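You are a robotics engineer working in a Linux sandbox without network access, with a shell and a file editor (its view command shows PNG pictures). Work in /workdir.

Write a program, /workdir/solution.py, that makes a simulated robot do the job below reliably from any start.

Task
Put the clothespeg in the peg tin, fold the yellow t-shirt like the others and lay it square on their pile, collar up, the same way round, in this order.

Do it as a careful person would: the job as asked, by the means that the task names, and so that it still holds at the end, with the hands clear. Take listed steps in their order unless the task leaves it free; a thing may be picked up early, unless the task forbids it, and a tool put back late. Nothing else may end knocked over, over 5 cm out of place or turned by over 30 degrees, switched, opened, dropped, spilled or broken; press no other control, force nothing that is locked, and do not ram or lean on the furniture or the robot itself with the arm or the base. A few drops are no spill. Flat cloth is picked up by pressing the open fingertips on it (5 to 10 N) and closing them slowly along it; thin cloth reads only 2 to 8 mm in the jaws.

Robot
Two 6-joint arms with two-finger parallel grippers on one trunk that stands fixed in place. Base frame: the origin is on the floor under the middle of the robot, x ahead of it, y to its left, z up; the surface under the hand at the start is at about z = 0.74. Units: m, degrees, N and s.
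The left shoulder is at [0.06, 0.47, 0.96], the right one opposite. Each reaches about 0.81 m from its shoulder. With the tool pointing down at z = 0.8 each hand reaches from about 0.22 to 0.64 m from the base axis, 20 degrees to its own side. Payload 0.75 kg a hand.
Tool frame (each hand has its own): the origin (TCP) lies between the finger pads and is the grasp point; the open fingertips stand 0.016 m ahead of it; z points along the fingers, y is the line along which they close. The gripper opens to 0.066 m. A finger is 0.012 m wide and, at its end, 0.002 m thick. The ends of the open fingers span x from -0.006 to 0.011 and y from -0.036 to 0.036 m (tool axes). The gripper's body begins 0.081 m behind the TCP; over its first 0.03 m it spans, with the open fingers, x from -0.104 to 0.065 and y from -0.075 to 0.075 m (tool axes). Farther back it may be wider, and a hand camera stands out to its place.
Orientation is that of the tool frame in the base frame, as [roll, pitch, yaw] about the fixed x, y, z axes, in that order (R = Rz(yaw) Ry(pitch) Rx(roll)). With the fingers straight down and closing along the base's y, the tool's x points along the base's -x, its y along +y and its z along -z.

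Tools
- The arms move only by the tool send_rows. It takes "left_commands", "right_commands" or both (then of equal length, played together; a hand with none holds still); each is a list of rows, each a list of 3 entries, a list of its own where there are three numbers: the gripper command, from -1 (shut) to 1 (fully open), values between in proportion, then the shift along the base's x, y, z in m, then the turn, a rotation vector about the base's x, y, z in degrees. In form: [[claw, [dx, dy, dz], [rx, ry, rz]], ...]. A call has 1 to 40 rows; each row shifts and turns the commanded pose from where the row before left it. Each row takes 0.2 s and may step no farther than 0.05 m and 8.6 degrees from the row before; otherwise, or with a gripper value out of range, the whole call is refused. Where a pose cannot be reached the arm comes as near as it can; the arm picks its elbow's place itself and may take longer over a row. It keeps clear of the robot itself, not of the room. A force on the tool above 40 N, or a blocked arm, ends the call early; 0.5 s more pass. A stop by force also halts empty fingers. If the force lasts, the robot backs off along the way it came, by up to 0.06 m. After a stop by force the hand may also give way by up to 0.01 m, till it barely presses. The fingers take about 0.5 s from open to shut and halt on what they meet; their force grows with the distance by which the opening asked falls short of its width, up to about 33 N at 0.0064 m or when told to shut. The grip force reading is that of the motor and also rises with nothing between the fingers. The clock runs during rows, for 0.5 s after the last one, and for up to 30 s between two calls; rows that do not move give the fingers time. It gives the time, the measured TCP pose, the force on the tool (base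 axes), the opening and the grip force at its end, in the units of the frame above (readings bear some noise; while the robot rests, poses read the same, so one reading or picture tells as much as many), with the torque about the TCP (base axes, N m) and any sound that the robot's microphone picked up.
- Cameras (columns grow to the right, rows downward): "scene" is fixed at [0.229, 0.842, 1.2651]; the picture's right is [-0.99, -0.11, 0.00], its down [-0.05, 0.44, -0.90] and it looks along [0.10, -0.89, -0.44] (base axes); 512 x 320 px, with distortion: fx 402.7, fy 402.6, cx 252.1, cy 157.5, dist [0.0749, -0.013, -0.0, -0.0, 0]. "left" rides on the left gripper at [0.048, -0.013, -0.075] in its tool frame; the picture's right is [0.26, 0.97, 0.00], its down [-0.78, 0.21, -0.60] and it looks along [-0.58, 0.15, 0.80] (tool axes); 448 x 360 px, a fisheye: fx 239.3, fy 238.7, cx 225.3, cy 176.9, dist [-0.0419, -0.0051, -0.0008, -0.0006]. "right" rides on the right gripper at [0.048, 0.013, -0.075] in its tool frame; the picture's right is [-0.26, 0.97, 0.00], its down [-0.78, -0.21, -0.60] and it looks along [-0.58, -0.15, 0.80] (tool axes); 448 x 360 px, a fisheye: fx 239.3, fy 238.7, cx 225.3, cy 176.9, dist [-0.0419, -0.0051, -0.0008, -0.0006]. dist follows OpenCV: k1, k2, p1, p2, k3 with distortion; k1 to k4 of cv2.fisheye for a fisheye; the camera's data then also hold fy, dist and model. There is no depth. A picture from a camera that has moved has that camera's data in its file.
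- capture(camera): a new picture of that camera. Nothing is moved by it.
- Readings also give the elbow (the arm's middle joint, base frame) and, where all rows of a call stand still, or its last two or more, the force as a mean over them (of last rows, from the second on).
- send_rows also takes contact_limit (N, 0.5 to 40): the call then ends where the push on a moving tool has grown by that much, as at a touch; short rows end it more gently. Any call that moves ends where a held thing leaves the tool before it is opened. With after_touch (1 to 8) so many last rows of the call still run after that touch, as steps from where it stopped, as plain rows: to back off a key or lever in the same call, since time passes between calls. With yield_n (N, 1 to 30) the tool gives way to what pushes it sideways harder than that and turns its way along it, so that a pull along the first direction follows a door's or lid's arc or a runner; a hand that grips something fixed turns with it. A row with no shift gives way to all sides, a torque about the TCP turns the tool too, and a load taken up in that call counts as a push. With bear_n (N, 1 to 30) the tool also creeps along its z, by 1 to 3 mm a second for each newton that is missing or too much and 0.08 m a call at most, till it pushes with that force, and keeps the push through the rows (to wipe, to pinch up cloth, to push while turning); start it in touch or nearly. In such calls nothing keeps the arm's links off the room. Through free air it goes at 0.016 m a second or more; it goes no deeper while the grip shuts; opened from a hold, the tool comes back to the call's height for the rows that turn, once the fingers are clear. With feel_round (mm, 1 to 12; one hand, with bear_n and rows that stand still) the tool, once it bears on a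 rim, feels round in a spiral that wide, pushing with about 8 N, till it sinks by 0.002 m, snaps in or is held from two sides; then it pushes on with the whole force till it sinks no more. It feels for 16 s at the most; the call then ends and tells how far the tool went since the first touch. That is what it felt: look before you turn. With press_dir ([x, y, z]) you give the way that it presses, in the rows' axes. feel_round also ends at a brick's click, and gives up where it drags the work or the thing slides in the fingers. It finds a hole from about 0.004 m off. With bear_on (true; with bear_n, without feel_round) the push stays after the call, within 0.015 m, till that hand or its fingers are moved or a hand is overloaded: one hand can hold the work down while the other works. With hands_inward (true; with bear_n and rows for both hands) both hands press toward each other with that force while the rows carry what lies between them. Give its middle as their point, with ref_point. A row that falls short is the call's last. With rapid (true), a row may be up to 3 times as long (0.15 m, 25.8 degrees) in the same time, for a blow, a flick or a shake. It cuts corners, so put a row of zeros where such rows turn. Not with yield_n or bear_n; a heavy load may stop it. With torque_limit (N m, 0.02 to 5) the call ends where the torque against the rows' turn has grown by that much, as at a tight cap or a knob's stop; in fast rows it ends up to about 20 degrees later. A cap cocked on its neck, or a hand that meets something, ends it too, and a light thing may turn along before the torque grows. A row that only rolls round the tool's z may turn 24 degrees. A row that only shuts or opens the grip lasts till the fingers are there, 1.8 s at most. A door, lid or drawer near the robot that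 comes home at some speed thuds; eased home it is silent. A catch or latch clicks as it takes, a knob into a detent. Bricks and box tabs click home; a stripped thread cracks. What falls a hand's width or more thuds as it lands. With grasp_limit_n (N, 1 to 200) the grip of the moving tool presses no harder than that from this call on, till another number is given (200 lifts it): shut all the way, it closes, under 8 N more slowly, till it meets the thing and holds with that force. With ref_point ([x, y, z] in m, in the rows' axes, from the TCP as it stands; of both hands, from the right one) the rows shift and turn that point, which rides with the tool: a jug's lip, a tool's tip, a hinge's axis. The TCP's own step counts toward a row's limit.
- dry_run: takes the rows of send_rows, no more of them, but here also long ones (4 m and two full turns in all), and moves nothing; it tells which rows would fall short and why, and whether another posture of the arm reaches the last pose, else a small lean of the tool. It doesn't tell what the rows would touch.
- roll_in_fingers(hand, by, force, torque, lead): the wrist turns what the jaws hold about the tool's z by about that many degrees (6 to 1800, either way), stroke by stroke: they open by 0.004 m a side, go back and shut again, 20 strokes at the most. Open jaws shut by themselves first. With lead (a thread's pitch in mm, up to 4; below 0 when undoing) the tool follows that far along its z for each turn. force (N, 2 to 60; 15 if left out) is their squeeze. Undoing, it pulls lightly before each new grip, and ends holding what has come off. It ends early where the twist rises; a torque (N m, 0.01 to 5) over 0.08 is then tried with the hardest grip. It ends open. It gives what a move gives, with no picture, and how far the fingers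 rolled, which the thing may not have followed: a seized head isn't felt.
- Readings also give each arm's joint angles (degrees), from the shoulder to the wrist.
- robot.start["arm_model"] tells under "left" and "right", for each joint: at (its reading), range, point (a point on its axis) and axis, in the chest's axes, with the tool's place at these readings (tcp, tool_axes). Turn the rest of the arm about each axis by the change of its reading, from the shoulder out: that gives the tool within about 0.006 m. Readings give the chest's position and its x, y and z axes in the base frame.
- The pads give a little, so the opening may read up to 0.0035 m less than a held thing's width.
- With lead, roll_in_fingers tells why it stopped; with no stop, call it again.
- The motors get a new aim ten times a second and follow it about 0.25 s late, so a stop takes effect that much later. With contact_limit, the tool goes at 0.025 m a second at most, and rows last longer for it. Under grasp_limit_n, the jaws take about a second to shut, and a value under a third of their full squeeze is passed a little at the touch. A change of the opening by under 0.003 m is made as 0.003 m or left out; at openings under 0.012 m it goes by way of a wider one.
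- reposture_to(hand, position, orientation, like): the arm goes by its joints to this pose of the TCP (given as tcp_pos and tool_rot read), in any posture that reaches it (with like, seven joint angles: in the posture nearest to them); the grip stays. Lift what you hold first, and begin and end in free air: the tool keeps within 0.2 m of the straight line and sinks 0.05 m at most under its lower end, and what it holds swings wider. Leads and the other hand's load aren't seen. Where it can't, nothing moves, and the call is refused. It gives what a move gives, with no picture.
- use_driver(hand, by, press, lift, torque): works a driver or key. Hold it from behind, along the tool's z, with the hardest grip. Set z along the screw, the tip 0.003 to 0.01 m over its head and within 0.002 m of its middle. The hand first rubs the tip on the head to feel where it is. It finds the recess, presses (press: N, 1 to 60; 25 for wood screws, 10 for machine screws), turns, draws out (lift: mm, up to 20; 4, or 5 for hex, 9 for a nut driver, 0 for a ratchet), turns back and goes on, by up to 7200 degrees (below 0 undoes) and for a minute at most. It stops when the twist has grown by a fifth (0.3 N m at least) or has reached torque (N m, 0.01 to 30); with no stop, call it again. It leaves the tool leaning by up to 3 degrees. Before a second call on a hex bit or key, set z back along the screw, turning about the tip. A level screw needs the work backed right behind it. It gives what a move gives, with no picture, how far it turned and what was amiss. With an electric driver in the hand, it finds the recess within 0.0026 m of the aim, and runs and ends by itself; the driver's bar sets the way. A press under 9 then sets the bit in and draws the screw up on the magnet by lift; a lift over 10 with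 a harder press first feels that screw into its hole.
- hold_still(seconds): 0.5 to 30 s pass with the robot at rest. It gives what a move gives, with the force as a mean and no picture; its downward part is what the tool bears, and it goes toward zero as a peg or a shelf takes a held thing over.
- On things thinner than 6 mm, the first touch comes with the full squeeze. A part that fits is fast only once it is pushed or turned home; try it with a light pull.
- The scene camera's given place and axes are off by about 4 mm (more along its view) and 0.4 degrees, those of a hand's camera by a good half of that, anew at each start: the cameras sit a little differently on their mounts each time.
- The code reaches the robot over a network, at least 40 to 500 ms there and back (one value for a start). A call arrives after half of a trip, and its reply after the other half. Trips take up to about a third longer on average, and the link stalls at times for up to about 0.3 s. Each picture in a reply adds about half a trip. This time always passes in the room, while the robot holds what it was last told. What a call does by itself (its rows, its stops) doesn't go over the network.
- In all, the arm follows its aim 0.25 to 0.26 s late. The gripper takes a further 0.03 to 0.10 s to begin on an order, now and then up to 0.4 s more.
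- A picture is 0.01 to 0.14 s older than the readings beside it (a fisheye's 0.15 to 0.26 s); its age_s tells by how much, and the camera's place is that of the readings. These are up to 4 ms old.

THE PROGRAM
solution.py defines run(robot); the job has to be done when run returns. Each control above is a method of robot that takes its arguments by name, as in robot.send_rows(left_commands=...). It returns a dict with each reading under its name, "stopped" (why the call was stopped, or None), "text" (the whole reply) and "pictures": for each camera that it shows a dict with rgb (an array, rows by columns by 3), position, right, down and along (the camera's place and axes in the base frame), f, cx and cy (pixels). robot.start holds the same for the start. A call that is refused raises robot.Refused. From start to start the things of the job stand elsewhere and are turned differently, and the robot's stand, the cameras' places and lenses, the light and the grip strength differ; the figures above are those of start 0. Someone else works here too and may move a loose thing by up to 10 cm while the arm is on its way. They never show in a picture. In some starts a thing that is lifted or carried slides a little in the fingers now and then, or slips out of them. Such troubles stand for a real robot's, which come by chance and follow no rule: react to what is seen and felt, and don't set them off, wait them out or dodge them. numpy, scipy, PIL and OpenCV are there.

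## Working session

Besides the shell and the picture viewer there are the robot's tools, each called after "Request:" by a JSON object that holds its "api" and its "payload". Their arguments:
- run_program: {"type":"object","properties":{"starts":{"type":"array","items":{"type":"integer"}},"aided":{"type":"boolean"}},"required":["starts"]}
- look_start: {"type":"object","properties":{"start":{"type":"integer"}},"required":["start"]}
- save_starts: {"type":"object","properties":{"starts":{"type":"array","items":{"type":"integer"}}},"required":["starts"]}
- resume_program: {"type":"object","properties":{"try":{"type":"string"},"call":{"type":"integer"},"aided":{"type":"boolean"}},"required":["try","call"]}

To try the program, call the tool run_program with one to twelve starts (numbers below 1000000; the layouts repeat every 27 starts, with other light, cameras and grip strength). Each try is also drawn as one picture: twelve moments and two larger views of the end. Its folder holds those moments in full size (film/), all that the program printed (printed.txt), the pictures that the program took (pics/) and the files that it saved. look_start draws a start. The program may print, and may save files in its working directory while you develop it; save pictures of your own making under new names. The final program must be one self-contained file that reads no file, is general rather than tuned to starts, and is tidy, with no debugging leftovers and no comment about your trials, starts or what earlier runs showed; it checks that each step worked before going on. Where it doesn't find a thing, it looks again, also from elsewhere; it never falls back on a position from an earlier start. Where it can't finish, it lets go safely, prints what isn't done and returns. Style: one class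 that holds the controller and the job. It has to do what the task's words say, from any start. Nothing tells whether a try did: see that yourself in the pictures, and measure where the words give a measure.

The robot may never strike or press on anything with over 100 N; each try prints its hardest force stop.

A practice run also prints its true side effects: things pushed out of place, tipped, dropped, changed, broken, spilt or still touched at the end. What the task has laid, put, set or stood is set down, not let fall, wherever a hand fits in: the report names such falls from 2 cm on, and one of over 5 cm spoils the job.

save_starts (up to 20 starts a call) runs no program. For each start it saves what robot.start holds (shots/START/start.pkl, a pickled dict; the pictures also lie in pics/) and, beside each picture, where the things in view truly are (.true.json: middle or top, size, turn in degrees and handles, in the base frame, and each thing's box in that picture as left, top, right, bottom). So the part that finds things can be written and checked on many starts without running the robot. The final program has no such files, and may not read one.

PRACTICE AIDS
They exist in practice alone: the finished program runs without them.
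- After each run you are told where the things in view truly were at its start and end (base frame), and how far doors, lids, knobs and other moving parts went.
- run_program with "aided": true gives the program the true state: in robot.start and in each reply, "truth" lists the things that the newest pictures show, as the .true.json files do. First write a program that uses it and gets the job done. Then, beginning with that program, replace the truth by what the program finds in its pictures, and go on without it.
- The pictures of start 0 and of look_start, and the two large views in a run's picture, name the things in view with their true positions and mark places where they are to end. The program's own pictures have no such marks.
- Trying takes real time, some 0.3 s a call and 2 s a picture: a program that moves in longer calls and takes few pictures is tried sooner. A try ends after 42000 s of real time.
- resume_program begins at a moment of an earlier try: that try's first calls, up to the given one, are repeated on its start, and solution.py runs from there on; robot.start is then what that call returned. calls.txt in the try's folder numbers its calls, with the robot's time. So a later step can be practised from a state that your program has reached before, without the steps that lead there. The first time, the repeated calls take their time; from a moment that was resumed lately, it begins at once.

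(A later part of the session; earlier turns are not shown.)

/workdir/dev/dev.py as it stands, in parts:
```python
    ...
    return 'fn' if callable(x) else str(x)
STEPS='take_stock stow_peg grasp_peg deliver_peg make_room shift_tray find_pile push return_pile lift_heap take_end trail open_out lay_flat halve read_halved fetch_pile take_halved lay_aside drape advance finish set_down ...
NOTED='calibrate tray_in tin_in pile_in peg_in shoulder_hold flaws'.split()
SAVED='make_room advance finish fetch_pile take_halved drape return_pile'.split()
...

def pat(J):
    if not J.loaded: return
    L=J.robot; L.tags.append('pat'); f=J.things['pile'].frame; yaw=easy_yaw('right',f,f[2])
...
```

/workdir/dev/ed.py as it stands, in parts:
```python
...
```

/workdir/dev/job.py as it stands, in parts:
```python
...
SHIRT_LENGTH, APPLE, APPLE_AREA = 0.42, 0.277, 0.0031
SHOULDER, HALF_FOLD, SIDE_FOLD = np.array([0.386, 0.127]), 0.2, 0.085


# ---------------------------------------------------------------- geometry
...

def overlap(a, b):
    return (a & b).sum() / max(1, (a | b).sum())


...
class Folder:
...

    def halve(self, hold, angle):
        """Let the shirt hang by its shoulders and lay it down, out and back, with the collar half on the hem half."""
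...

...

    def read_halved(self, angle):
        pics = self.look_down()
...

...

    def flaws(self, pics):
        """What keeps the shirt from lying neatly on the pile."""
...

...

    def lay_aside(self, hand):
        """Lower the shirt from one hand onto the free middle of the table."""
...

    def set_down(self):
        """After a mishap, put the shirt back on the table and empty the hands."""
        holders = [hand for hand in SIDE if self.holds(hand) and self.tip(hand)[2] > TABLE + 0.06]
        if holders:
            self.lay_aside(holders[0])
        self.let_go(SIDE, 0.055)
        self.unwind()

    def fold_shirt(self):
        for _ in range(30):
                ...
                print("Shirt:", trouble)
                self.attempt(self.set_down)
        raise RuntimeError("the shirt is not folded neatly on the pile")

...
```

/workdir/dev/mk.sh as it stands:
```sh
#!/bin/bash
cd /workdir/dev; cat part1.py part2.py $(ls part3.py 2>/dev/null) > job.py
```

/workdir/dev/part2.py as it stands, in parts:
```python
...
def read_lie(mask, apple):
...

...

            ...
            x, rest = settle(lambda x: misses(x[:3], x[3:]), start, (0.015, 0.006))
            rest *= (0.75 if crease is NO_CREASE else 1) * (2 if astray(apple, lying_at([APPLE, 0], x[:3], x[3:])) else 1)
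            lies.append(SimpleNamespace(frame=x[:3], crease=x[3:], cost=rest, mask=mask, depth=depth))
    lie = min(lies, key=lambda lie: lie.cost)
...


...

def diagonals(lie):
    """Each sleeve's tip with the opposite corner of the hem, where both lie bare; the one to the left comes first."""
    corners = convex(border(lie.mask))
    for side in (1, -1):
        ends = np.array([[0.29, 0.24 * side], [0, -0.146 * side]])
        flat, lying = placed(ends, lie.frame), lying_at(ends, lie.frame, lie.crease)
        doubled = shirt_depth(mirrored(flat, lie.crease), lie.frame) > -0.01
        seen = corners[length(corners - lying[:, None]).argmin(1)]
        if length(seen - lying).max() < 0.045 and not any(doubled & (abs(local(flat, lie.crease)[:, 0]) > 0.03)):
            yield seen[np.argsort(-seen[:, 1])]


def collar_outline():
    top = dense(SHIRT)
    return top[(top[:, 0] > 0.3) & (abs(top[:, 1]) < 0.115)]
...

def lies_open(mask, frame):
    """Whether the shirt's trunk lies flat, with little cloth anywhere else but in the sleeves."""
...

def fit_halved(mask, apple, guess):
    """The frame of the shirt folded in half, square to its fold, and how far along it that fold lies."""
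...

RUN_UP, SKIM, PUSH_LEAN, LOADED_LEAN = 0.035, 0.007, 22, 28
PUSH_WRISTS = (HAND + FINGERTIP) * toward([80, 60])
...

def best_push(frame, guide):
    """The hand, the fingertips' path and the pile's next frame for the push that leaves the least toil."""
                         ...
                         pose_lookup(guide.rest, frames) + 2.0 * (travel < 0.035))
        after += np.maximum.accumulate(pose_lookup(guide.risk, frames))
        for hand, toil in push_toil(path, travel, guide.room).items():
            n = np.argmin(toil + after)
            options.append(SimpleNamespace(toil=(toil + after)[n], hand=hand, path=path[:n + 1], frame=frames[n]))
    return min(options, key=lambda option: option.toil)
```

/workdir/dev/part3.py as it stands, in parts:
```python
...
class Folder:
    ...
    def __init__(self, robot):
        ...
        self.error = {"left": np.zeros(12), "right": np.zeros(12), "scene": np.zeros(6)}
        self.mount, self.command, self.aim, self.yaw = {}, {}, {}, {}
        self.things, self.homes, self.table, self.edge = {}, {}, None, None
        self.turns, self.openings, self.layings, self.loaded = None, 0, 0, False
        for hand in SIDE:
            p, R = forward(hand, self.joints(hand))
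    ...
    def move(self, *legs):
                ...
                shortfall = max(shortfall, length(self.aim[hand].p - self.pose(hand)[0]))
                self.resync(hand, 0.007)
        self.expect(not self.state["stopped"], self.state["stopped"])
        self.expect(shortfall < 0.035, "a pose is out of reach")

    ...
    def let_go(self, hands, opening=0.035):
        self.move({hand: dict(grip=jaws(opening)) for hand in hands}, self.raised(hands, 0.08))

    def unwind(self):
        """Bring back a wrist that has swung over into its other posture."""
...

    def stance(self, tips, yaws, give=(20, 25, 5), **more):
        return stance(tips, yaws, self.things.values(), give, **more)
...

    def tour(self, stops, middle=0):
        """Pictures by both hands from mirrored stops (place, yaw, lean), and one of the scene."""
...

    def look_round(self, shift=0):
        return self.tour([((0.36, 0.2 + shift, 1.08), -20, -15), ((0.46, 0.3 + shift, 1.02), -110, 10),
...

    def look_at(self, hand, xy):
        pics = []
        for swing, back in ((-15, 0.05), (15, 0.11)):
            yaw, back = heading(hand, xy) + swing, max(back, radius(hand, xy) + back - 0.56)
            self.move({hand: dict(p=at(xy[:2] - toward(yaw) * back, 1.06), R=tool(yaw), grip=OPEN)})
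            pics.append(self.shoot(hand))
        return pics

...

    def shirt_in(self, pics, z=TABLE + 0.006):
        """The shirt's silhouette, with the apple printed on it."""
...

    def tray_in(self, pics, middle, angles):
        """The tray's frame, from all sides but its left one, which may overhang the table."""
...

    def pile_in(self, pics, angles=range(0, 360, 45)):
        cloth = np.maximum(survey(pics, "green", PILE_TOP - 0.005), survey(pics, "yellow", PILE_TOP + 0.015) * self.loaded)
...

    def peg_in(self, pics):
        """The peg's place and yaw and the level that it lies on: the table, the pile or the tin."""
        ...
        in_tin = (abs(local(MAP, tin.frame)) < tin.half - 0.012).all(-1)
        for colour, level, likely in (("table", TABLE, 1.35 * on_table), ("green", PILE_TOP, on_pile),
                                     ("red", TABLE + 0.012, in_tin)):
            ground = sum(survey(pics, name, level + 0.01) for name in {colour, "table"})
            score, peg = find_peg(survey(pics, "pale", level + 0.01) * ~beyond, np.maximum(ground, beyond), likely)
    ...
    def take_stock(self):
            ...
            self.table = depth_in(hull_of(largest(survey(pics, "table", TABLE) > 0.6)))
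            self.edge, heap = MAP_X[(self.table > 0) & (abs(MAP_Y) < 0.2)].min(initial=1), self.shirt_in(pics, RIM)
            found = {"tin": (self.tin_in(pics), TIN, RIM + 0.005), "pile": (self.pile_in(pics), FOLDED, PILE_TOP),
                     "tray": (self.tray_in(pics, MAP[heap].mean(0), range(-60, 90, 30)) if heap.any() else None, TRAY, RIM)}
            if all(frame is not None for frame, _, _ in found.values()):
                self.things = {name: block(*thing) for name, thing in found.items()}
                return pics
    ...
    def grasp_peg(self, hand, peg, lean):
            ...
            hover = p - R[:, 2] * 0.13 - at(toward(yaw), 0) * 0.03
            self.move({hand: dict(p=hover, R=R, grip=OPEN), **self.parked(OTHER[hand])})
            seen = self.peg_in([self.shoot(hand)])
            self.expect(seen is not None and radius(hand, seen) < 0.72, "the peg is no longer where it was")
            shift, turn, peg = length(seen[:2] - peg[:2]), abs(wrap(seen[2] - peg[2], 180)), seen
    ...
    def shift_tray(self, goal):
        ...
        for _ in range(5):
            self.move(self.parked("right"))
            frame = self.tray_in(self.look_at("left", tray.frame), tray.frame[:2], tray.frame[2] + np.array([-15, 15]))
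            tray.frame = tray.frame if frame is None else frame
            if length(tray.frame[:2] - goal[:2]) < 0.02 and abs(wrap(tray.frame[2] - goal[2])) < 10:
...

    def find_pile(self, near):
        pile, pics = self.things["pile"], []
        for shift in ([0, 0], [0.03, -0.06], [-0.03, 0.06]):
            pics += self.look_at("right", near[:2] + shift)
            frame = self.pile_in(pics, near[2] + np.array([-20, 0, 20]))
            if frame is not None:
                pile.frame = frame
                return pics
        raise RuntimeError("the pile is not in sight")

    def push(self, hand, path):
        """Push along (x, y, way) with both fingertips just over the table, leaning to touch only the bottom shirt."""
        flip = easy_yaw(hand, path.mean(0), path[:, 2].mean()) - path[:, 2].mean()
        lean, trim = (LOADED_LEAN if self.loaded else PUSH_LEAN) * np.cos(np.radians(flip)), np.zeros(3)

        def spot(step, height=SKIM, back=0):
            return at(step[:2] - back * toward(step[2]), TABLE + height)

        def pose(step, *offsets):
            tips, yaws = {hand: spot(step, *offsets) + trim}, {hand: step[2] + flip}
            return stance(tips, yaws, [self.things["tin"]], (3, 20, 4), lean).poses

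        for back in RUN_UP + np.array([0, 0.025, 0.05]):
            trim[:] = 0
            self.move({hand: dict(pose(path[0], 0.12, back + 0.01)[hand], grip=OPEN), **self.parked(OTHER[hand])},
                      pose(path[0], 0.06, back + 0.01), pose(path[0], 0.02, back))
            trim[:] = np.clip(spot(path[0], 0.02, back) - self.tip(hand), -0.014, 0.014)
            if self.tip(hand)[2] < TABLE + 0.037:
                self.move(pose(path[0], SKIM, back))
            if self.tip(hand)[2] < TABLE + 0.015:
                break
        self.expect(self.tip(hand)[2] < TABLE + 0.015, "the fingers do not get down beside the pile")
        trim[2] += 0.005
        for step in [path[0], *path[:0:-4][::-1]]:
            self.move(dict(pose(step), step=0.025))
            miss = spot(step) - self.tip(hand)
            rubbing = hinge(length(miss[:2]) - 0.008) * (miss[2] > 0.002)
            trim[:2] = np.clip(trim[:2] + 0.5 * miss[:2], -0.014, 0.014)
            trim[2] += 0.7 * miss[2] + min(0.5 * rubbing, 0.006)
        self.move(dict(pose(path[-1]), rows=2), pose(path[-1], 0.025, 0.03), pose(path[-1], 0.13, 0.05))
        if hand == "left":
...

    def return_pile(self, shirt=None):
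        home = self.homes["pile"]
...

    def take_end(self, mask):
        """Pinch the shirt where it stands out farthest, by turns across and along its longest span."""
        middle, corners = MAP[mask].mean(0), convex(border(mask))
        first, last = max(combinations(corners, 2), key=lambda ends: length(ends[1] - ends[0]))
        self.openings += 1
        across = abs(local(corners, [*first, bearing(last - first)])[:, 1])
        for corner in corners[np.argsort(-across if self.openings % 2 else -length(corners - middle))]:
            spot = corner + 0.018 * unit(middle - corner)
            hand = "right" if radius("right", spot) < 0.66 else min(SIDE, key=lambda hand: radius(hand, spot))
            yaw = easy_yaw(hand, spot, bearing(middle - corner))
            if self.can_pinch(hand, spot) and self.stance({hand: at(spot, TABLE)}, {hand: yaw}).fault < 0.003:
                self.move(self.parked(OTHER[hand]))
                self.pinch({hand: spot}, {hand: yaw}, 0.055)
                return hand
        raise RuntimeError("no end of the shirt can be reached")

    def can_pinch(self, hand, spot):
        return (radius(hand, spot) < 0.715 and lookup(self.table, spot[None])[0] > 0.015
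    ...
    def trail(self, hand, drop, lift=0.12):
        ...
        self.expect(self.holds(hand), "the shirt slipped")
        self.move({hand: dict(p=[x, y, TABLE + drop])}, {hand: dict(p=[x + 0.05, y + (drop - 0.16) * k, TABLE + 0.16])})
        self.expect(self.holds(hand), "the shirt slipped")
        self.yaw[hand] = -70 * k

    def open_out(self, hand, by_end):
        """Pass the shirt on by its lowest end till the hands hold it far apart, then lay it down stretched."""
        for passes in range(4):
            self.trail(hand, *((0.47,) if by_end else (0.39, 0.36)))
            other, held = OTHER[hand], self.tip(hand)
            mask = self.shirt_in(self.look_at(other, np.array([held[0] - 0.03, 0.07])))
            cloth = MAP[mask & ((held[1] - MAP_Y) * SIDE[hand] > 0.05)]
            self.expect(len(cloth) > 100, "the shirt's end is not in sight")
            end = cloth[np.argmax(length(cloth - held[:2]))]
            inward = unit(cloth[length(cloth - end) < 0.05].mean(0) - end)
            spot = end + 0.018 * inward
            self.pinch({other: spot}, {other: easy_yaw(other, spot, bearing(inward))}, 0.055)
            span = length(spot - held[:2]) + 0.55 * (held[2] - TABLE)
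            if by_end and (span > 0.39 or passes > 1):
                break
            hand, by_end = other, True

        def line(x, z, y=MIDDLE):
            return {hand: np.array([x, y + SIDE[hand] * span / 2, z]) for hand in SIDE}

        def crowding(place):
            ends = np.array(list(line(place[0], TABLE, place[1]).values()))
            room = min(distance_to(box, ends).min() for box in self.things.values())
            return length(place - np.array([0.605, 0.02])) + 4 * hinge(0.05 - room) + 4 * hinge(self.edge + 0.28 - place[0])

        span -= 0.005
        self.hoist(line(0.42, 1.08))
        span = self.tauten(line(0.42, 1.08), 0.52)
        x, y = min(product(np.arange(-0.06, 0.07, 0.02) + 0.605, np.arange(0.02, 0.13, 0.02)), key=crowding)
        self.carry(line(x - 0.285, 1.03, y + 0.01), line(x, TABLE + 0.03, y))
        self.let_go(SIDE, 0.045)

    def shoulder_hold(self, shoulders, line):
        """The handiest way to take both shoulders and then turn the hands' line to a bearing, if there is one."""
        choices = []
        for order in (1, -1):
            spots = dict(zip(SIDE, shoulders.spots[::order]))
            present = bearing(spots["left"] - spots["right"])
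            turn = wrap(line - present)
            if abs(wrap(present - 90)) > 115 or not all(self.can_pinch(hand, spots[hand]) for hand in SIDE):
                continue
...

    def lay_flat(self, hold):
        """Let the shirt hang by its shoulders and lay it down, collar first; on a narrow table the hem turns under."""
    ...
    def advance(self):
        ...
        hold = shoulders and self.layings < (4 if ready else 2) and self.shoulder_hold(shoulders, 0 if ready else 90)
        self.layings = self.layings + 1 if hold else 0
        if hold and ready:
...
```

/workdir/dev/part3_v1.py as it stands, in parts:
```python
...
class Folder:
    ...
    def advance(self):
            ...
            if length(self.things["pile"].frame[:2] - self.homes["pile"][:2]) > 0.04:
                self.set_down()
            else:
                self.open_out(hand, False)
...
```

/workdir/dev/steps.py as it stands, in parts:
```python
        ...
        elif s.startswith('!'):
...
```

```bash
cd /workdir/dev; cat > e2.py <<'EOF'
from ed import *
f='part3.py'
sub(f,
'''        self.mount, self.command, self.aim, self.yaw = {}, {}, {}, {}
        self.things, self.homes, self.table, self.edge = {}, {}, None, None
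        self.turns, self.openings, self.layings, self.loaded = None, 0, 0, False
''','''        self.mount, self.command, self.aim, self.yaw, self.adrift = {}, {}, {}, {}, set()
        self.things, self.homes, self.table, self.edge = {}, {}, None, None
        self.turns, self.overhang = None, None
        self.openings, self.layings, self.crosswise = 0, 0, False
''',
'''                self.resync(hand, 0.007)
''','''                self.resync(hand, 0.007)
                self.adrift.add(hand)
''',
'''        self.move({hand: dict(grip=jaws(opening)) for hand in hands}, self.raised(hands, 0.08))
''','''        self.attempt(self.move, {hand: dict(grip=jaws(opening)) for hand in hands}, self.raised(hands, 0.08))
''')
between(f,'    def unwind(self):','    def stance(self','''    def regain(self, hand):
        """A stop leaves the commanded pose in doubt; parking the empty hand by its joints settles it again."""
        aim, pose = self.aim[hand], self.parked(hand)[hand]
        self.attempt(self.move, {hand: dict(p=at(aim.p, max(aim.p[2], 0.95)), grip=OPEN)})
        q = inverse(hand, pose["p"], pose["R"]) - self.error[hand][:6]
        p, R = forward(hand, q)
        self.state = self.robot.reposture_to(
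            hand=hand, position=p.tolist(), orientation=Rotation.from_matrix(R).as_euler("xyz", True).tolist(),
            like=np.insert(np.degrees(q), 2, 0).tolist())
        if self.state["stopped"]:
            self.resync(hand, 0.007)
        else:
            self.command[hand], aim.p, aim.R = (p, R), np.array(pose["p"]), pose["R"]
            self.adrift.remove(hand)

''')
between(f,'    def tour(self','    def look_round','''    def view(self, poses, *idle):
        """Pictures by empty hands from these poses, once they have come to rest; an idle hand is parked."""
        for hand in sorted(self.adrift.intersection([*poses, *idle])):
            self.attempt(self.regain, hand)
        self.move({**{hand: dict(pose, grip=OPEN) for hand, pose in poses.items()}, **self.parked(*idle)}, {})
        return [self.shoot(hand) for hand in poses]

    def tour(self, stops, middle=0):
        """Pictures by both hands from mirrored stops (place, yaw, lean), and one of the scene."""
        pics = []
        for (x, y, z), yaw, lean in stops:
            pics += self.view({hand: dict(p=[x, middle + y * k, z], R=tool(yaw * k, lean)) for hand, k in SIDE.items()})
        return pics + [self.shoot("scene")]

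''')
sub(f,'''    def look_at(self, hand, xy):
''','''    def look_at(self, hand, xy, *idle):
''','''            self.move({hand: dict(p=at(xy[:2] - toward(yaw) * back, 1.06), R=tool(yaw), grip=OPEN)})
            pics.append(self.shoot(hand))
''','''            pics += self.view({hand: dict(p=at(xy[:2] - toward(yaw) * back, 1.06), R=tool(yaw))}, *idle)
''','''            self.move({hand: dict(p=hover, R=R, grip=OPEN), **self.parked(OTHER[hand])})
            seen = self.peg_in([self.shoot(hand)])
''','''            seen = self.peg_in(self.view({hand: dict(p=hover, R=R)}, OTHER[hand]))
''','''            self.move(self.parked("right"))
            frame = self.tray_in(self.look_at("left", tray.frame), tray.frame[:2], tray.frame[2] + np.array([-15, 15]))
''','''            pics = self.look_at("left", tray.frame, "right")
            frame = self.tray_in(pics, tray.frame[:2], tray.frame[2] + np.array([-15, 15]))
''')
between(f,'    def shirt_in(self','    def tray_in','''    def shirt_in(self, pics, z=TABLE + 0.006, around=None):
        """The shirt's silhouette, with the apple printed on it."""
        yellow, red = (survey(pics, colour, z) * (self.table > -0.07) * (MAP_X < 0.84) for colour in ("yellow", "red"))
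        return largest(yellow + red * hull_of(largest(yellow > 0.5, around)) > 0.5, around)

''')
between(f,'    def pile_in(self','    def peg_in','''    def pile_in(self, pics, near=None, angles=range(0, 360, 45)):
        """The pile's frame; once the shirt hides the pile, it is told from the shirt's known overhang."""
        cloth = (survey(pics, "green", PILE_TOP - 0.005) > 0.5) & (self.table > -0.04)
        if self.overhang is None:
            return find_thing(cloth, FOLDED, angles)
        shirt = self.shirt_in(pics, PILE_TOP + 0.015, near)
        frame = find_thing(largest(cloth | shirt, near), FOLDED * 1.05, angles)
        if frame is not None and shirt.any():
            frame[:2] = placed(extent(shirt, frame).mean(0) - self.overhang, frame)
        return frame

''')
sub(f,'''            self.edge, heap = MAP_X[(self.table > 0) & (abs(MAP_Y) < 0.2)].min(initial=1), self.shirt_in(pics, RIM)
            found = {"tin": (self.tin_in(pics), TIN, RIM + 0.005), "pile": (self.pile_in(pics), FOLDED, PILE_TOP),
                     "tray": (self.tray_in(pics, MAP[heap].mean(0), range(-60, 90, 30)) if heap.any() else None, TRAY, RIM)}
''','''            self.edge, heap = MAP_X[(self.table > 0) & (abs(MAP_Y) < 0.2)].min(initial=1), self.shirt_in(pics, RIM)
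            tray = self.tray_in(pics, MAP[heap].mean(0), range(-60, 90, 30)) if heap.any() else None
            found = {"tin": (self.tin_in(pics), TIN, RIM + 0.005), "pile": (self.pile_in(pics), FOLDED, PILE_TOP),
                     "tray": (tray, TRAY, RIM)}
''','''        for colour, level, likely in (("table", TABLE, 1.35 * on_table), ("green", PILE_TOP, on_pile),
                                     ("red", TABLE + 0.012, in_tin)):
''','''        for colour, level, likely in (("table", TABLE, 1.35 * on_table), ("green", PILE_TOP, on_pile),
                                      ("red", TABLE + 0.012, in_tin)):
''')
between(f,'    def find_pile(self','    def return_pile','''    def find_pile(self, near):
        """Find the pile anew, somewhere between its last frame and this one."""
        pile, pics = self.things["pile"], []
        turn = near[2] - pile.frame[2]
        angles = pile.frame[2] + turn / 2 + (abs(turn) / 2 + 20) * np.linspace(-1, 1, 5)
        for place in (near[:2], (near + pile.frame)[:2] / 2 + [0.03, -0.06], pile.frame[:2] + [-0.03, 0.06]):
            pics += self.look_at("right", place, "left")
            frame = self.pile_in(pics, place, angles)
            if frame is not None:
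                pile.frame = frame
                return pics
        raise RuntimeError("the pile is not in sight")

    def push(self, hand, path, room):
        """Push along (x, y, way) with both fingertips just over the table, leaning to touch only the bottom shirt."""
        flip = easy_yaw(hand, path.mean(0), path[:, 2].mean()) - path[:, 2].mean()
        lean = (PUSH_LEAN if self.overhang is None else LOADED_LEAN) * np.cos(np.radians(flip))
        trim, floor = np.zeros(3), 0.006

        def spot(step, height=SKIM, back=0):
            return at(step[:2] - back * toward(step[2]), TABLE + height)

        def pose(step, *offsets):
            tips, yaws = {hand: spot(step, *offsets) + trim}, {hand: step[2] + flip}
            return stance(tips, yaws, [self.things["tin"]], (3, 20, 4), lean).poses

        for back in RUN_UP + np.array([0, 0.02, 0.04]):
            fingers = placed([[-back, 0.033], [-back, -0.033]], path[0])
            self.expect(back == RUN_UP or lookup(room, fingers).min() > 0.022, "there is no room beside the pile")
            trim[:] = 0
            self.move({hand: dict(pose(path[0], 0.12, back + 0.01)[hand], grip=OPEN), **self.parked(OTHER[hand])},
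                      pose(path[0], 0.06, back + 0.01), pose(path[0], 0.02, back))
            trim[:] = np.clip(spot(path[0], 0.02, back) - self.tip(hand), -0.014, 0.014)
            if self.tip(hand)[2] < TABLE + 0.037:
                self.move(pose(path[0], SKIM, back))
            if self.tip(hand)[2] < TABLE + 0.015:
                break
        self.expect(self.tip(hand)[2] < TABLE + 0.015, "the fingers do not get down beside the pile")
        trim[2] += 0.004
        for step in [path[0], *path[:0:-4][::-1]]:
            self.move(dict(pose(step), step=0.025))
            miss, height = spot(step) - self.tip(hand), self.tip(hand)[2] - TABLE
            floor, lag = np.clip(height, 0.001, floor), length(miss[:2])
            if height - floor > (0.006 if lag > 0.02 else 0.011):
                break
            trim[:2] = np.clip(trim[:2] + 0.5 * miss[:2], -0.014, 0.014)
            trim[2] += 0.8 * miss[2] if miss[2] < 0 else 0.4 * miss[2] + np.clip((lag - 0.008) / 2, 0, 0.002)
        else:
            self.move(dict(pose(step), rows=2))
        self.move(pose(step, 0.022, 0.035), pose(step, 0.13, 0.05))

    def move_pile(self, error, shirt=None):
        """Push the pile, looking after each push, till error(frame) is under 1."""
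        pile, guide, shunned = self.things["pile"], None, None
        for pushes in range(30):
            if error(pile.frame) < np.interp(pushes, [2, 6], [1, 1.35]):
                return
            taken = np.any([distance_to(self.things[name], at(MAP, TABLE)) == 0 for name in ("tin", "tray")], 0)
            guide = guide or push_guide(error, depth_in(~taken if shirt is None else ~(taken | shirt)), self.table)
            push = best_push(pile.frame, guide, shunned)
            if push.toil > 35:
                break
            shunned = None if self.attempt(self.push, push.hand, push.path, guide.room) else push.face
            if shunned is not None or push.hand == "left":
                self.let_go([push.hand], 0.066)
            self.find_pile(push.frame)
        self.expect(error(pile.frame) < 1.7, "the pile could not be pushed into place")

''')
between(f,'    def take_end(self','    def can_pinch','''    def take_end(self, mask):
        """Pinch the shirt where it stands out farthest, by turns across and along its longest span."""
        middle, corners = MAP[mask].mean(0), convex(border(mask))
        first, last = max(combinations(corners, 2), key=lambda ends: length(ends[1] - ends[0]))
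        self.openings += 1
        across = abs(local(corners, [*first, bearing(last - first)])[:, 1])
        for corner in corners[np.argsort(-across if self.openings % 2 else -length(corners - middle))]:
            spot = corner + 0.018 * unit(middle - corner)
            hand = "right" if radius("right", spot) < 0.66 else min(SIDE, key=lambda hand: radius(hand, spot))
            yaw = easy_yaw(hand, spot, bearing(middle - corner))
            if self.can_pinch(hand, spot) and self.stance({hand: at(spot, TABLE)}, {hand: yaw}).fault < 0.003:
                self.move(self.parked(OTHER[hand]))
                self.pinch({hand: spot}, {hand: yaw}, 0.055)
                return hand
        raise RuntimeError("no end of the shirt can be reached")

''')
sub(f,'''        self.move({hand: dict(p=[x, y, TABLE + drop])}, {hand: dict(p=[x + 0.05, y + (drop - 0.16) * k, TABLE + 0.16])})
''','''        self.move({hand: dict(p=[x, y, TABLE + drop])},
                  {hand: dict(p=[x + 0.05, y + (drop - 0.16) * k, TABLE + 0.16])})
''')
between(f,'    def open_out(self','    def lay_flat','''    def open_out(self, hand, by_end):
        """Pass the shirt on by its lowest end till the hands hold it far apart, then spread it."""
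        for passes in range(4):
            self.trail(hand, *((0.47,) if by_end else (0.39, 0.36)))
            other, held = OTHER[hand], self.tip(hand)
            mask = self.shirt_in(self.look_at(other, np.array([held[0] - 0.03, 0.07])))
            cloth = mask & ((held[1] - MAP_Y) * SIDE[hand] > 0.05)
            self.expect(cloth.sum() > 100, "the shirt's end is not in sight")
            spot, inward = grip_at(cloth, max(MAP[cloth], key=lambda point: length(point - held[:2])))
            self.pinch({other: spot}, {other: easy_yaw(other, spot, inward)}, 0.055)
            span = length(spot - held[:2]) + 0.55 * (held[2] - TABLE)
            if by_end and (span > 0.39 or passes > 1):
                break
            hand, by_end = other, True
        self.spread(span - 0.005)

    def spread(self, span):
        """Stretch the shirt between the hands and lay it down, its hanging side first."""
        def line(x, z, y=MIDDLE):
            return {hand: np.array([x, y + SIDE[hand] * span / 2, z]) for hand in SIDE}

        def crowding(place):
            ends = np.array(list(line(place[0], TABLE, place[1]).values()))
            room = min(distance_to(box, ends).min() for box in self.things.values())
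            lack = hinge(0.05 - room) + hinge(self.edge + 0.28 - place[0])
            return length(place - np.array([0.605, 0.02])) + 4 * lack

        self.hoist(line(0.42, 1.08))
        span = self.tauten(line(0.42, 1.08), 0.52)
        x, y = min(product(np.arange(-0.06, 0.07, 0.02) + 0.605, np.arange(0.02, 0.13, 0.02)), key=crowding)
        self.carry(line(x - 0.285, 1.03, y + 0.01), line(x, TABLE + 0.03, y))
        self.let_go(SIDE, 0.045)

    def handiest_hold(self, pairs, line):
        """The handiest way to pinch one of these pairs of spots and then turn the hands' line to a bearing, if any."""
        choices = []
        for pair, order in product(pairs, (1, -1)):
            spots = dict(zip(SIDE, pair[::order]))
            present = bearing(spots["left"] - spots["right"])
            turn = wrap(line - present)
            if abs(wrap(present - 90)) > 115 or not all(self.can_pinch(hand, spots[hand]) for hand in SIDE):
                continue
            yaws = {hand: easy_yaw(hand, spots[hand], present + 0.6 * turn) - 0.6 * turn for hand in SIDE}
            plan = self.stance({hand: at(spots[hand], TABLE) for hand in SIDE}, yaws)
            if plan.fault < 0.003:
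                choices.append(SimpleNamespace(cost=plan.effort + abs(turn) / 60, spots=spots, yaws=yaws, order=order,
                                               span=length(spots["left"] - spots["right"]) + 0.005))
        return min(choices, key=lambda hold: hold.cost, default=None)

''')
EOF
python3 e2.py; grep -n "loaded" part3.py; cat t_diag.py; cat halves.py; cat final.py
```

```text
695:            self.loaded = False
724:        self.loaded = True
from lies import *
ims=[]
for run in sys.argv[1:]:
    G=groups(run); J=job_at(run,G[0][0])
    for ns in G[1:]:
        P=load(run,ns); m=J.shirt_in(P)
        if area(m)<0.03: continue
        ap=m&(survey(P,'red',TABLE+0.006)>0.5); lie=read_lie(m,ap); t=P[-1].truth.get('yellow t-shirt',{})
        if lie.overlap<0.75 or find_shoulders(lie,ap): continue
        V=View(P,z=TABLE+0.006,xr=(0.28,0.74),yr=(-0.26,0.38),res=0.0024).text('%s %d ov%.2f'%(run[4:],ns[0],lie.overlap))
        V.im=(V.im/1.15).astype(np.uint8)
        V.poly(lying_at(dense(SHIRT,0.02),lie.frame,lie.crease),(0,0,255))
        for i,c in enumerate(t.get('own_corners',[])): V.dot(c,(255,0,0) if i<2 else (0,0,255),2)
        if 'neck' in t: V.dot(t['neck'],(0,0,0),2)
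        for pair in diagonals(lie): V.poly([grip_at(m,c)[0] for c in pair],(255,255,255),False)
        ims.append(V)
sheet(ims,5)
"""flat lie before halving and the halved shirt"""
from v3 import *
from stages import groups
ims=[]
for run in sys.argv[1:]:
    G=groups(run)
    for i,(tag,ns) in enumerate(G):
        if tag.endswith('finish.read_halved'):
            for tag2,n2 in (G[i-1],G[i]):
                P=load(run,n2); t=P[-1].truth.get('yellow t-shirt',{})
                V=View(P,z=TABLE+0.008,xr=(0.22,0.82),yr=(-0.22,0.38),res=0.0018).text('%s %d %s'%(run[4:],n2[0],tag2[-12:]))
                V.im=(V.im/1.15).astype(np.uint8)
                for k,c in enumerate(t.get('own_corners',[])): V.dot(c,(255,0,0) if k<2 else (0,0,255),2)
                if 'neck' in t: V.dot(t['neck'],(0,0,0),2)
                ims.append(V)
sheet(ims,4)
"""close views of the bundle on the pile"""
from v3 import *
import re
def groups(run):
    G=[]
    for f in sorted(glob.glob(f'/workdir/runs/{run}/cap*verify*.pkl'),key=lambda f:int(re.search(r'cap(\d+)',f)[1])):
        n=int(re.search(r'cap(\d+)',f)[1])
        if G and n-G[-1][-1]<=2: G[-1].append(n)
        else: G.append([n])
    return G
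def final(run):
    ims=[]
    for ns in groups(run):
        P=load(run,ns); T=P[-1].truth
        if T: g=T['folded green t-shirt']; y=T['yellow t-shirt']; fr=np.r_[g['centre'][:2],g['yaw']+90]
        else: J=job_at(run,ns[0]); fr=J.things['pile'].frame; y={}
        V=View(P,PILE_TOP+0.018,xr=(-0.15,0.15),yr=(-0.15,0.15),res=0.3/330,frame=fr)
        V.im=(V.im/1.15).astype(np.uint8)
        V.poly(np.array([[1,1],[1,-1],[-1,-1],[-1,1]])*[0.1145,0.0945],(0,255,0))
        m=largest(survey(P,'yellow',PILE_TOP+0.015)>0.5); Q=local(MAP[m],fr); lo,hi=np.percentile(Q,[0.2,99.8],0)+[[-0.002],[0.002]]
        V.text('%s %d top %.3f'%(run,ns[0],y.get('top_z',0))).text('%.0f %.0f | %.0f %.0f fill %.2f'%(lo[0]*1e3,hi[0]*1e3,lo[1]*1e3,hi[1]*1e3,area(m)/np.prod(hi-lo)),324)
        if y:
            for c in y['corners']: V.dot(local(np.array(c[:2]),fr),(255,0,0),2)
            V.dot(local(np.array(y['neck'][:2]),fr),(0,0,0),2)
            print(run,ns[0],'corners',np.c_[(local(np.array(y['corners'])[:,:2],fr)*1000).round(),np.array(y['corners'])[:,2]*1000].astype(int).tolist(),'neck',(local(np.array(y['neck'][:2]),fr)*1000).round(),'centre',(local(np.array(y['centre'][:2]),fr)*1000).round())
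        ims+=[V]
    return ims
if __name__=='__main__':
    sheet([i for r in sys.argv[1:] for i in final(r)],4)
```

```bash
cd /workdir/dev; cat > e3.py <<'EOF'
from ed import *
f='part3.py'
between(f,'    def halve(self','    def read_halved','''    def halve(self, hold, angle, shorter):
        """Let the shirt hang by its shoulders and lay it down, out and back, with the collar half on the hem half."""
        def pair(along, height):
            middle = [max(0.45, self.edge + 0.15), MIDDLE - 0.012] + (along - 0.088) * toward(angle)
            return {hand: at(middle + [SIDE[hand] * hold.span / 2, 0], TABLE + height) for hand in SIDE}

        self.pinch(hold.spots, hold.yaws, 0.036)
        self.hoist(pair(0.17, 0.43))
        self.carry(pair(0.215, 0.402))
        self.lower(pair(0.135, 0.352), pair(0.01 - shorter, 0.238 - shorter), pair(-0.009 - shorter, 0.22 - shorter))
        self.carry(pair(0.1 - 1.5 * shorter, 0.145 - shorter / 2), pair(0.197 - 2 * shorter, 0.024), step=0.035)
        self.let_go(SIDE, 0.03)

''')
between(f,'    def flaws(self','    def lay_aside','''    def pat(self):
        """Press down the fold at the end opposite the collar, which tends to stand up."""
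        pile = self.things["pile"].frame
        R = tool(easy_yaw("right", pile, pile[2]))
        for spot in placed([[-0.08, 0.055], [-0.08, -0.055]], pile):
            above = {"right": dict(p=at(spot, 0.9), R=R, grip=jaws(0.035))}
            self.move({**above, **self.parked("left")}, {"right": dict(p=at(spot, PILE_TOP + 0.024)), "step": 0.03},
                      {"rows": 2}, above)

    def flaws(self, pics):
        """What keeps the shirt from lying neatly on the pile."""
        pile = self.things["pile"].frame
        mask = self.shirt_in(pics, PILE_TOP + 0.015, pile[:2])
        apple = mask & (survey(pics, "red", PILE_TOP + 0.028) > 0.5)
        if area(apple) < 0.7 * APPLE_AREA:
            return ["its front does not show"]
        edges, (along, across) = extent(mask, pile), local(MAP[apple].mean(0), pile)
        bare = (survey(pics, "green", PILE_TOP) > 0.5) & (length(MAP - pile[:2]) < 0.25)
        size, self.overhang = edges[1] - edges[0], edges.mean(0)
        faults = {"its edges are off the pile's": abs(edges - np.outer([-0.5, 0.5], PILE_SIZE)).max() > 0.022,
                  "it leaves the pile bare": area(bare) > 0.004,
                  "its size is off": abs(size - PILE_SIZE).max() > 0.024,
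                  "it is not square": area(mask) < 0.83 * size.prod(),
                  "its collar is turned under": edges[1, 0] - along < 0.122,
                  "its collar is off the middle": abs(across - edges[:, 1].mean()) > 0.02}
        return [name for name, fault in faults.items() if fault]

    def verify(self, pics):
        flaws = self.flaws(pics)
        self.expect(not flaws, "the shirt is not neat: " + ", ".join(flaws))

    def finish(self, angle):
        """Take the halved shirt onto the pile, and the pile back to its place."""
        pile = self.things["pile"]
        self.fetch_pile(self.read_halved(angle))
        self.drape(self.take_halved(angle), -np.sign(angle))
        self.overhang = np.zeros(2)
        self.attempt(self.pat)
        self.verify(self.look_at("right", pile.frame, "left"))
        self.return_pile()
        self.verify(self.find_pile(pile.frame))

    def take_off(self, middle):
        """Take the shirt off the tray or the pile; open it out at once if the pile is out of the way."""
        hand = "left" if radius("left", middle) < max(0.69, radius("right", middle)) else "right"
        self.lift_heap(hand, self.look_at(hand, middle))
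        self.overhang = None
        if length(self.things["pile"].frame[:2] - self.homes["pile"][:2]) > 0.04:
            self.lay_aside(hand)
            self.find_pile(self.things["pile"].frame)
        else:
            self.open_out(hand, False)

    def advance(self):
        """Look at the shirt and take it one step on; tell whether it then lies neatly on the pile."""
        pics = self.look_down()
        if area(self.shirt_in(pics)) < 0.01:
            pics = self.look_round()
        mask, top = self.shirt_in(pics), self.shirt_in(pics, RIM)
        self.expect(area(mask) > 0.01 and top.any(), "the shirt is not in sight")
        middle = at(MAP[top].mean(0), TABLE)
        if any(distance_to(self.things[name], middle) < 0.02 for name in ("tray", "pile")):
            self.take_off(middle)
            return False
        self.overhang = None
        self.return_pile(mask)
        apple = mask & (survey(pics, "red", TABLE + 0.006) > 0.5)
        lie = read_lie(mask, apple)
        shoulders = lie.overlap > 0.75 and find_shoulders(lie, apple)
        ready = shoulders and self.layings > 0 and lies_open(mask, shoulders)
        hold = shoulders and self.layings < (4 if ready else 2) and self.handiest_hold(
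            [shoulders.spots], 0 if ready else 90)
        crosswise = not hold and not self.crosswise and lie.overlap > 0.75 and self.handiest_hold(diagonals(lie), 90)
        self.layings, self.crosswise = self.layings + 1 if hold and not ready else 0, bool(crosswise)
        if hold and ready:
            face_up = area(apple) > 0.5 * APPLE_AREA
            angle = hold.order * (-90 if face_up else 90)
            self.layings = 1
            self.halve(hold, angle, 0.006 if face_up else 0.014)
            self.layings = 0
            self.finish(angle)
            return True
        if hold:
            self.lay_flat(hold)
        elif crosswise:
            self.pinch(crosswise.spots, crosswise.yaws, 0.055)
            self.spread(0.42)
        else:
            self.open_out(self.take_end(mask), True)
        return False

''')
between(f,'    def set_down(self','    def fold_shirt','''    def set_down(self):
        """After a mishap, put the shirt back on the table and empty the hands."""
        holders = [hand for hand in SIDE if self.holds(hand) and self.tip(hand)[2] > TABLE + 0.06]
        if holders:
            self.let_go([OTHER[holders[0]]], 0.055)
            self.attempt(self.lay_aside, holders[0])
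        self.let_go(SIDE, 0.055)

''')
sub(f,'''                self.attempt(self.set_down)
''','''                self.set_down()
''')
f='part2.py'
between(f,'def diagonals(lie):','def collar_outline','''def diagonals(lie):
    """Pairs of spots on a sleeve's tip and on the opposite corner of the hem, where both lie bare and well apart."""
    corners = convex(border(lie.mask))
    for side in (1, -1):
        ends = np.array([[0.29, 0.24 * side], [0, -0.146 * side]])
        flat, lying = placed(ends, lie.frame), lying_at(ends, lie.frame, lie.crease)
        doubled = shirt_depth(mirrored(flat, lie.crease), lie.frame) > -0.01
        covered = any(doubled & (abs(local(flat, lie.crease)[:, 0]) > 0.03))
        seen = corners[length(corners - lying[:, None]).argmin(1)]
        if length(seen - lying).max() < 0.045 and length(seen[0] - seen[1]) > 0.25 and not covered:
            yield [grip_at(lie.mask, corner)[0] for corner in seen]


''')
between(f,'def lies_open(mask','def fit_halved','''def lies_open(mask, shoulders):
    """Whether the shirt's trunk and shoulders lie flat, with little cloth anywhere else but in the sleeves."""
    along, across = np.moveaxis(local(MAP, shoulders.frame), -1, 0)
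    trunk = (abs(along - 0.24) < 0.13) & (abs(across) < 0.125)
    stray = (along > SHIRT_LENGTH + 0.012) | (along < 0.15) & (abs(across) > 0.185)
    return (min(mask[trunk & (across * side > 0.05)].mean() for side in (1, -1)) > 0.93 and area(mask & stray) < 0.002
            and local(shoulders.spots, shoulders.frame)[:, 0].min() > 0.36)


''')
sub(f,'''            rest *= (0.75 if crease is NO_CREASE else 1) * (2 if astray(apple, lying_at([APPLE, 0], x[:3], x[3:])) else 1)
''','''            rest *= 0.75 if crease is NO_CREASE else 1
            rest *= 2 if astray(apple, lying_at([APPLE, 0], x[:3], x[3:])) else 1
''','RUN_UP, SKIM, PUSH_LEAN, LOADED_LEAN = 0.035, 0.007, 22, 28','RUN_UP, SKIM, PUSH_LEAN, LOADED_LEAN = 0.035, 0.004, 22, 28',
'def best_push(frame, guide):','def best_push(frame, guide, shunned):',
'''        after += np.maximum.accumulate(pose_lookup(guide.risk, frames))
''','''        after += np.maximum.accumulate(pose_lookup(guide.risk, frames)) + 4 * (face == shunned)
''','''            options.append(SimpleNamespace(toil=(toil + after)[n], hand=hand, path=path[:n + 1], frame=frames[n]))
''','''            options.append(SimpleNamespace(toil=(toil + after)[n], hand=hand, face=face, path=path[:n + 1],
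                                           frame=frames[n]))
''')
f='part1.py'
sub(f,'''SHOULDER, HALF_FOLD, SIDE_FOLD = np.array([0.386, 0.127]), 0.2, 0.085
''','''SHOULDER, HALF_FOLD, SIDE_FOLD = np.array([0.386, 0.127]), 0.2, 0.085
PILE_SIZE = np.array([0.229, 0.189])
''','''def overlap(a, b):
''','''def extent(mask, frame):
    """A mask's least and greatest coordinates in a frame."""
    return np.percentile(local(MAP[mask], frame), [0.3, 99.7], 0) + [[-CELL / 2], [CELL / 2]]


def overlap(a, b):
''')
EOF
python3 e3.py; ./mk.sh; awk 'length>120{print FILENAME": "FNR": "length}' part?.py; python3 -m pyflakes job.py 2>&1 | head
```

```text
python3.13: No module named pyflakes
```

```bash
cd /workdir/dev; cat > e4.py <<'EOF'
from ed import *
f='part3.py'
between(f,'    def take_off(self','    def advance(self','''    def take_off(self, middle):
        """Take the shirt off the tray or the pile; open it out at once if the pile is in its place."""
        hand = "left" if radius("left", middle) < max(0.69, radius("right", middle)) else "right"
        self.lift_heap(hand, self.look_at(hand, middle))
        if self.overhang is None and length(self.things["pile"].frame[:2] - self.homes["pile"][:2]) < 0.04:
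            self.open_out(hand, False)
        else:
            self.lay_aside(hand)
            self.find_bare_pile()

    def find_bare_pile(self):
        self.overhang = None
        self.find_pile(self.things["pile"].frame)

''')
sub(f,'''        self.overhang = None
        self.return_pile(mask)
''','''        if self.overhang is not None:
            self.find_bare_pile()
        self.return_pile(mask)
''','self.layings + 1 if hold and not ready else 0','self.layings + 1 if hold else 0','''            self.layings = 1
''','','''        self.find_pile(self.things["pile"].frame)
        self.homes =''','''        self.find_bare_pile()
        self.homes =''')
sub('dev.py',"take_end trail open_out lay_flat","take_end trail open_out spread regain pat take_off lay_flat","shoulder_hold flaws","handiest_hold flaws")
s=open('dev.py').read(); open('dev.py','w').write(s[:s.index('\ndef pat(J):')])
sub('steps.py',"shoulder_hold None","handiest_hold None","grasp_peg|verify","grasp_peg|verify|spread|regain")
EOF
python3 e4.py; ./mk.sh; grep -n "read_lie" lies.py t_lie.py; cat > t_flaw.py <<'EOF'
from final import *
import os
for run in sys.argv[1:]:
    for i,ns in enumerate(groups(run)):
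        P=load(run,ns); J=job_at(run,ns[0]); T=P[-1].truth
        fs=[f for f in sorted(glob.glob(f'/workdir/runs/{run}/*drape.sav')) if int(os.path.basename(f)[:3])<ns[0]]
        n0=int(os.path.basename(fs[-1])[:3]); first=not any(n0<g[0]<ns[0] for g in groups(run))
        tr=np.r_[T['folded green t-shirt']['centre'][:2],T['folded green t-shirt']['yaw']+90] if T else None
        if first: J=job_at(run,n0); keep=J
        else:
            J.overhang=keep.overhang; near=J.things['pile'].frame if tr is None else tr+[0.01,0.01,5]
            fr=J.pile_in(P,near[:2],near[2]+np.linspace(-20,20,5))
            if fr is None: print(run,ns,'no pile'); continue
            J.things['pile'].frame=fr
        J.overhang=np.zeros(2); fr=J.things['pile'].frame; fl=J.flaws(P)
        m=J.shirt_in(P,PILE_TOP+0.015,fr[:2]); e=extent(m,fr); ap=m&(survey(P,'red',PILE_TOP+0.028)>0.5)
        bare=(survey(P,'green',PILE_TOP)>0.5)&(length(MAP-fr[:2])<0.25)
        print(run[4:],ns[0],'first' if first else 'later','err',None if tr is None else np.r_[local(fr[:2],tr)*1000,wrap(fr[2]-tr[2])].round(),'edges',(e.T.ravel()*1000).round(),'fill %.2f'%(area(m)/np.prod(e[1]-e[0])),'bare %.0f'%(area(bare)*1e4),'collar',(1000*(e[1,0]-local(MAP[ap].mean(0),fr)[0])).round() if ap.any() else None,fl)
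EOF
python3 t_flaw.py $(cd ../runs; ls -d 026*)
```

```text
lies.py:15:        P=load(run,ns); t=P[-1].truth.get('yellow t-shirt',{}); m=J.shirt_in(P); ap=m&(survey(P,'red',TABLE+0.006)>0.5); lie=read_lie(m); sh=find_shoulders(lie,ap)
t_lie.py:7:        ap=m&(survey(P,'red',TABLE+0.006)>0.5); lie=read_lie(m); b=find_shoulders(lie,ap&False); t=P[-1].truth.get('yellow t-shirt',{})
start123 322 first err [-1.  8.  1.] edges [-115.  123.  -97.   97.] fill 0.91 bare 0 collar 157.0 []
start123 367 later err [8. 1. 1.] edges [-115.  124.  -97.   97.] fill 0.91 bare 0 collar 158.0 []
start123 390 later err [7. 1. 2.] edges [-115.  124.  -98.   97.] fill 0.92 bare 0 collar 158.0 []
start33 242 first err [-2.  1.  1.] edges [-108.  130. -107.   84.] fill 0.93 bare 0 collar 159.0 []
start33 314 later err [-0.  1.  3.] edges [-107.  128. -106.   83.] fill 0.93 bare 7 collar 157.0 []
start33 346 later err [-2.  1.  4.] edges [-108.  129. -106.   83.] fill 0.93 bare 5 collar 158.0 []
start38 213 first err [-3. -2.  1.] edges [-140.  111.  -91.   96.] fill 0.85 bare 7 collar 149.0 ["its edges are off the pile's"]
start47 220 first err [0. 7. 1.] edges [-117.  107.  -92.   90.] fill 0.92 bare 1 collar 137.0 []
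start47 271 later err [-10.   8.   1.] edges [-115.  105.  -96.   94.] fill 0.92 bare 0 collar 137.0 []
start47 294 later err [-11.   8.   1.] edges [-115.  105.  -96.   94.] fill 0.93 bare 0 collar 139.0 []
start57 333 first err [ 2. -0. -1.] edges [-121.  105. -117.   92.] fill 0.90 bare 1 collar 110.0 ["its edges are off the pile's", 'its collar is turned under']
start57 397 later err [ 7. -4. -3.] edges [-119.  103. -113.   88.] fill 0.93 bare 3 collar 114.0 ['its collar is turned under']
start57 420 later err [ 7. -4. -2.] edges [-121.  104. -114.   90.] fill 0.93 bare 3 collar 115.0 ['its collar is turned under']
start62 239 first err [-3. -6.  1.] edges [-118.  114.  -80.   90.] fill 0.92 bare 2 collar 138.0 []
start62 379 later err [4. 5. 3.] edges [-112.  108.  -82.   92.] fill 0.93 bare 18 collar 131.0 []
start62 402 later err [2. 6. 3.] edges [-114.  109.  -82.   92.] fill 0.94 bare 13 collar 133.0 []
start67 262 first err [7. 1. 3.] edges [-119.  116.  -92.  100.] fill 0.90 bare 0 collar 141.0 []
start67 337 later err [-7. 10.  0.] edges [-117.  114.  -92.  100.] fill 0.91 bare 2 collar 139.0 []
start67 414 later err [-7. 11. -0.] edges [-121.  118.  -94.  102.] fill 0.90 bare 1 collar 142.0 []
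start68 298 first err [-6.  4.  3.] edges [-119.  130. -100.   93.] fill 0.90 bare 1 collar 168.0 []
start76 233 first err [-3. -0.  1.] edges [-121.  114.  -82.   90.] fill 0.92 bare 1 collar 136.0 []
```

```bash
cd /workdir/dev; sed -i 's/lie=read_lie(m);/lie=read_lie(m,ap);/' lies.py t_lie.py; cat > ../solution.py <<'EOF'
import sys; sys.path.insert(0,'/workdir/dev')
from dev import *
def run(robot):
    J=dev(robot)
    def probe(tag):
        for dz in (0.06,-0.06):
            J.move({h:dict(p=[0.40,0.3*SIDE[h],1.0+dz],R=tool(-10*SIDE[h])) for h in SIDE},{h:dict(p=[0.45,0.25*SIDE[h],1.0],R=tool(-25*SIDE[h])) for h in SIDE},{'rows':2})
            print(tag,dz,[(h[0],((J.pose(h)[0]-J.aim[h].p)*1000).round(1).tolist(),Rotation.from_matrix(J.pose(h)[1]@J.aim[h].R.T).as_rotvec(degrees=True).round(1).tolist()) for h in SIDE])
    probe('start')
    for h in SIDE: J.adrift.add(h); J.regain(h); print(J.state['text'][:300].replace('\n',' | '))
    probe('regained')
    for i in range(1):
        J.state=J.robot.send_rows(left_commands=[[1,[0.045,0,0],[0,0,0]]]*8,right_commands=[[1,[0.045,0,0],[0,0,0]]]*8)
    for h in SIDE: J.resync(h,0.007); J.adrift.add(h)
    probe('after reach')
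    for h in SIDE: J.regain(h)
    probe('regained')
EOF
```

```text
(no output)
```

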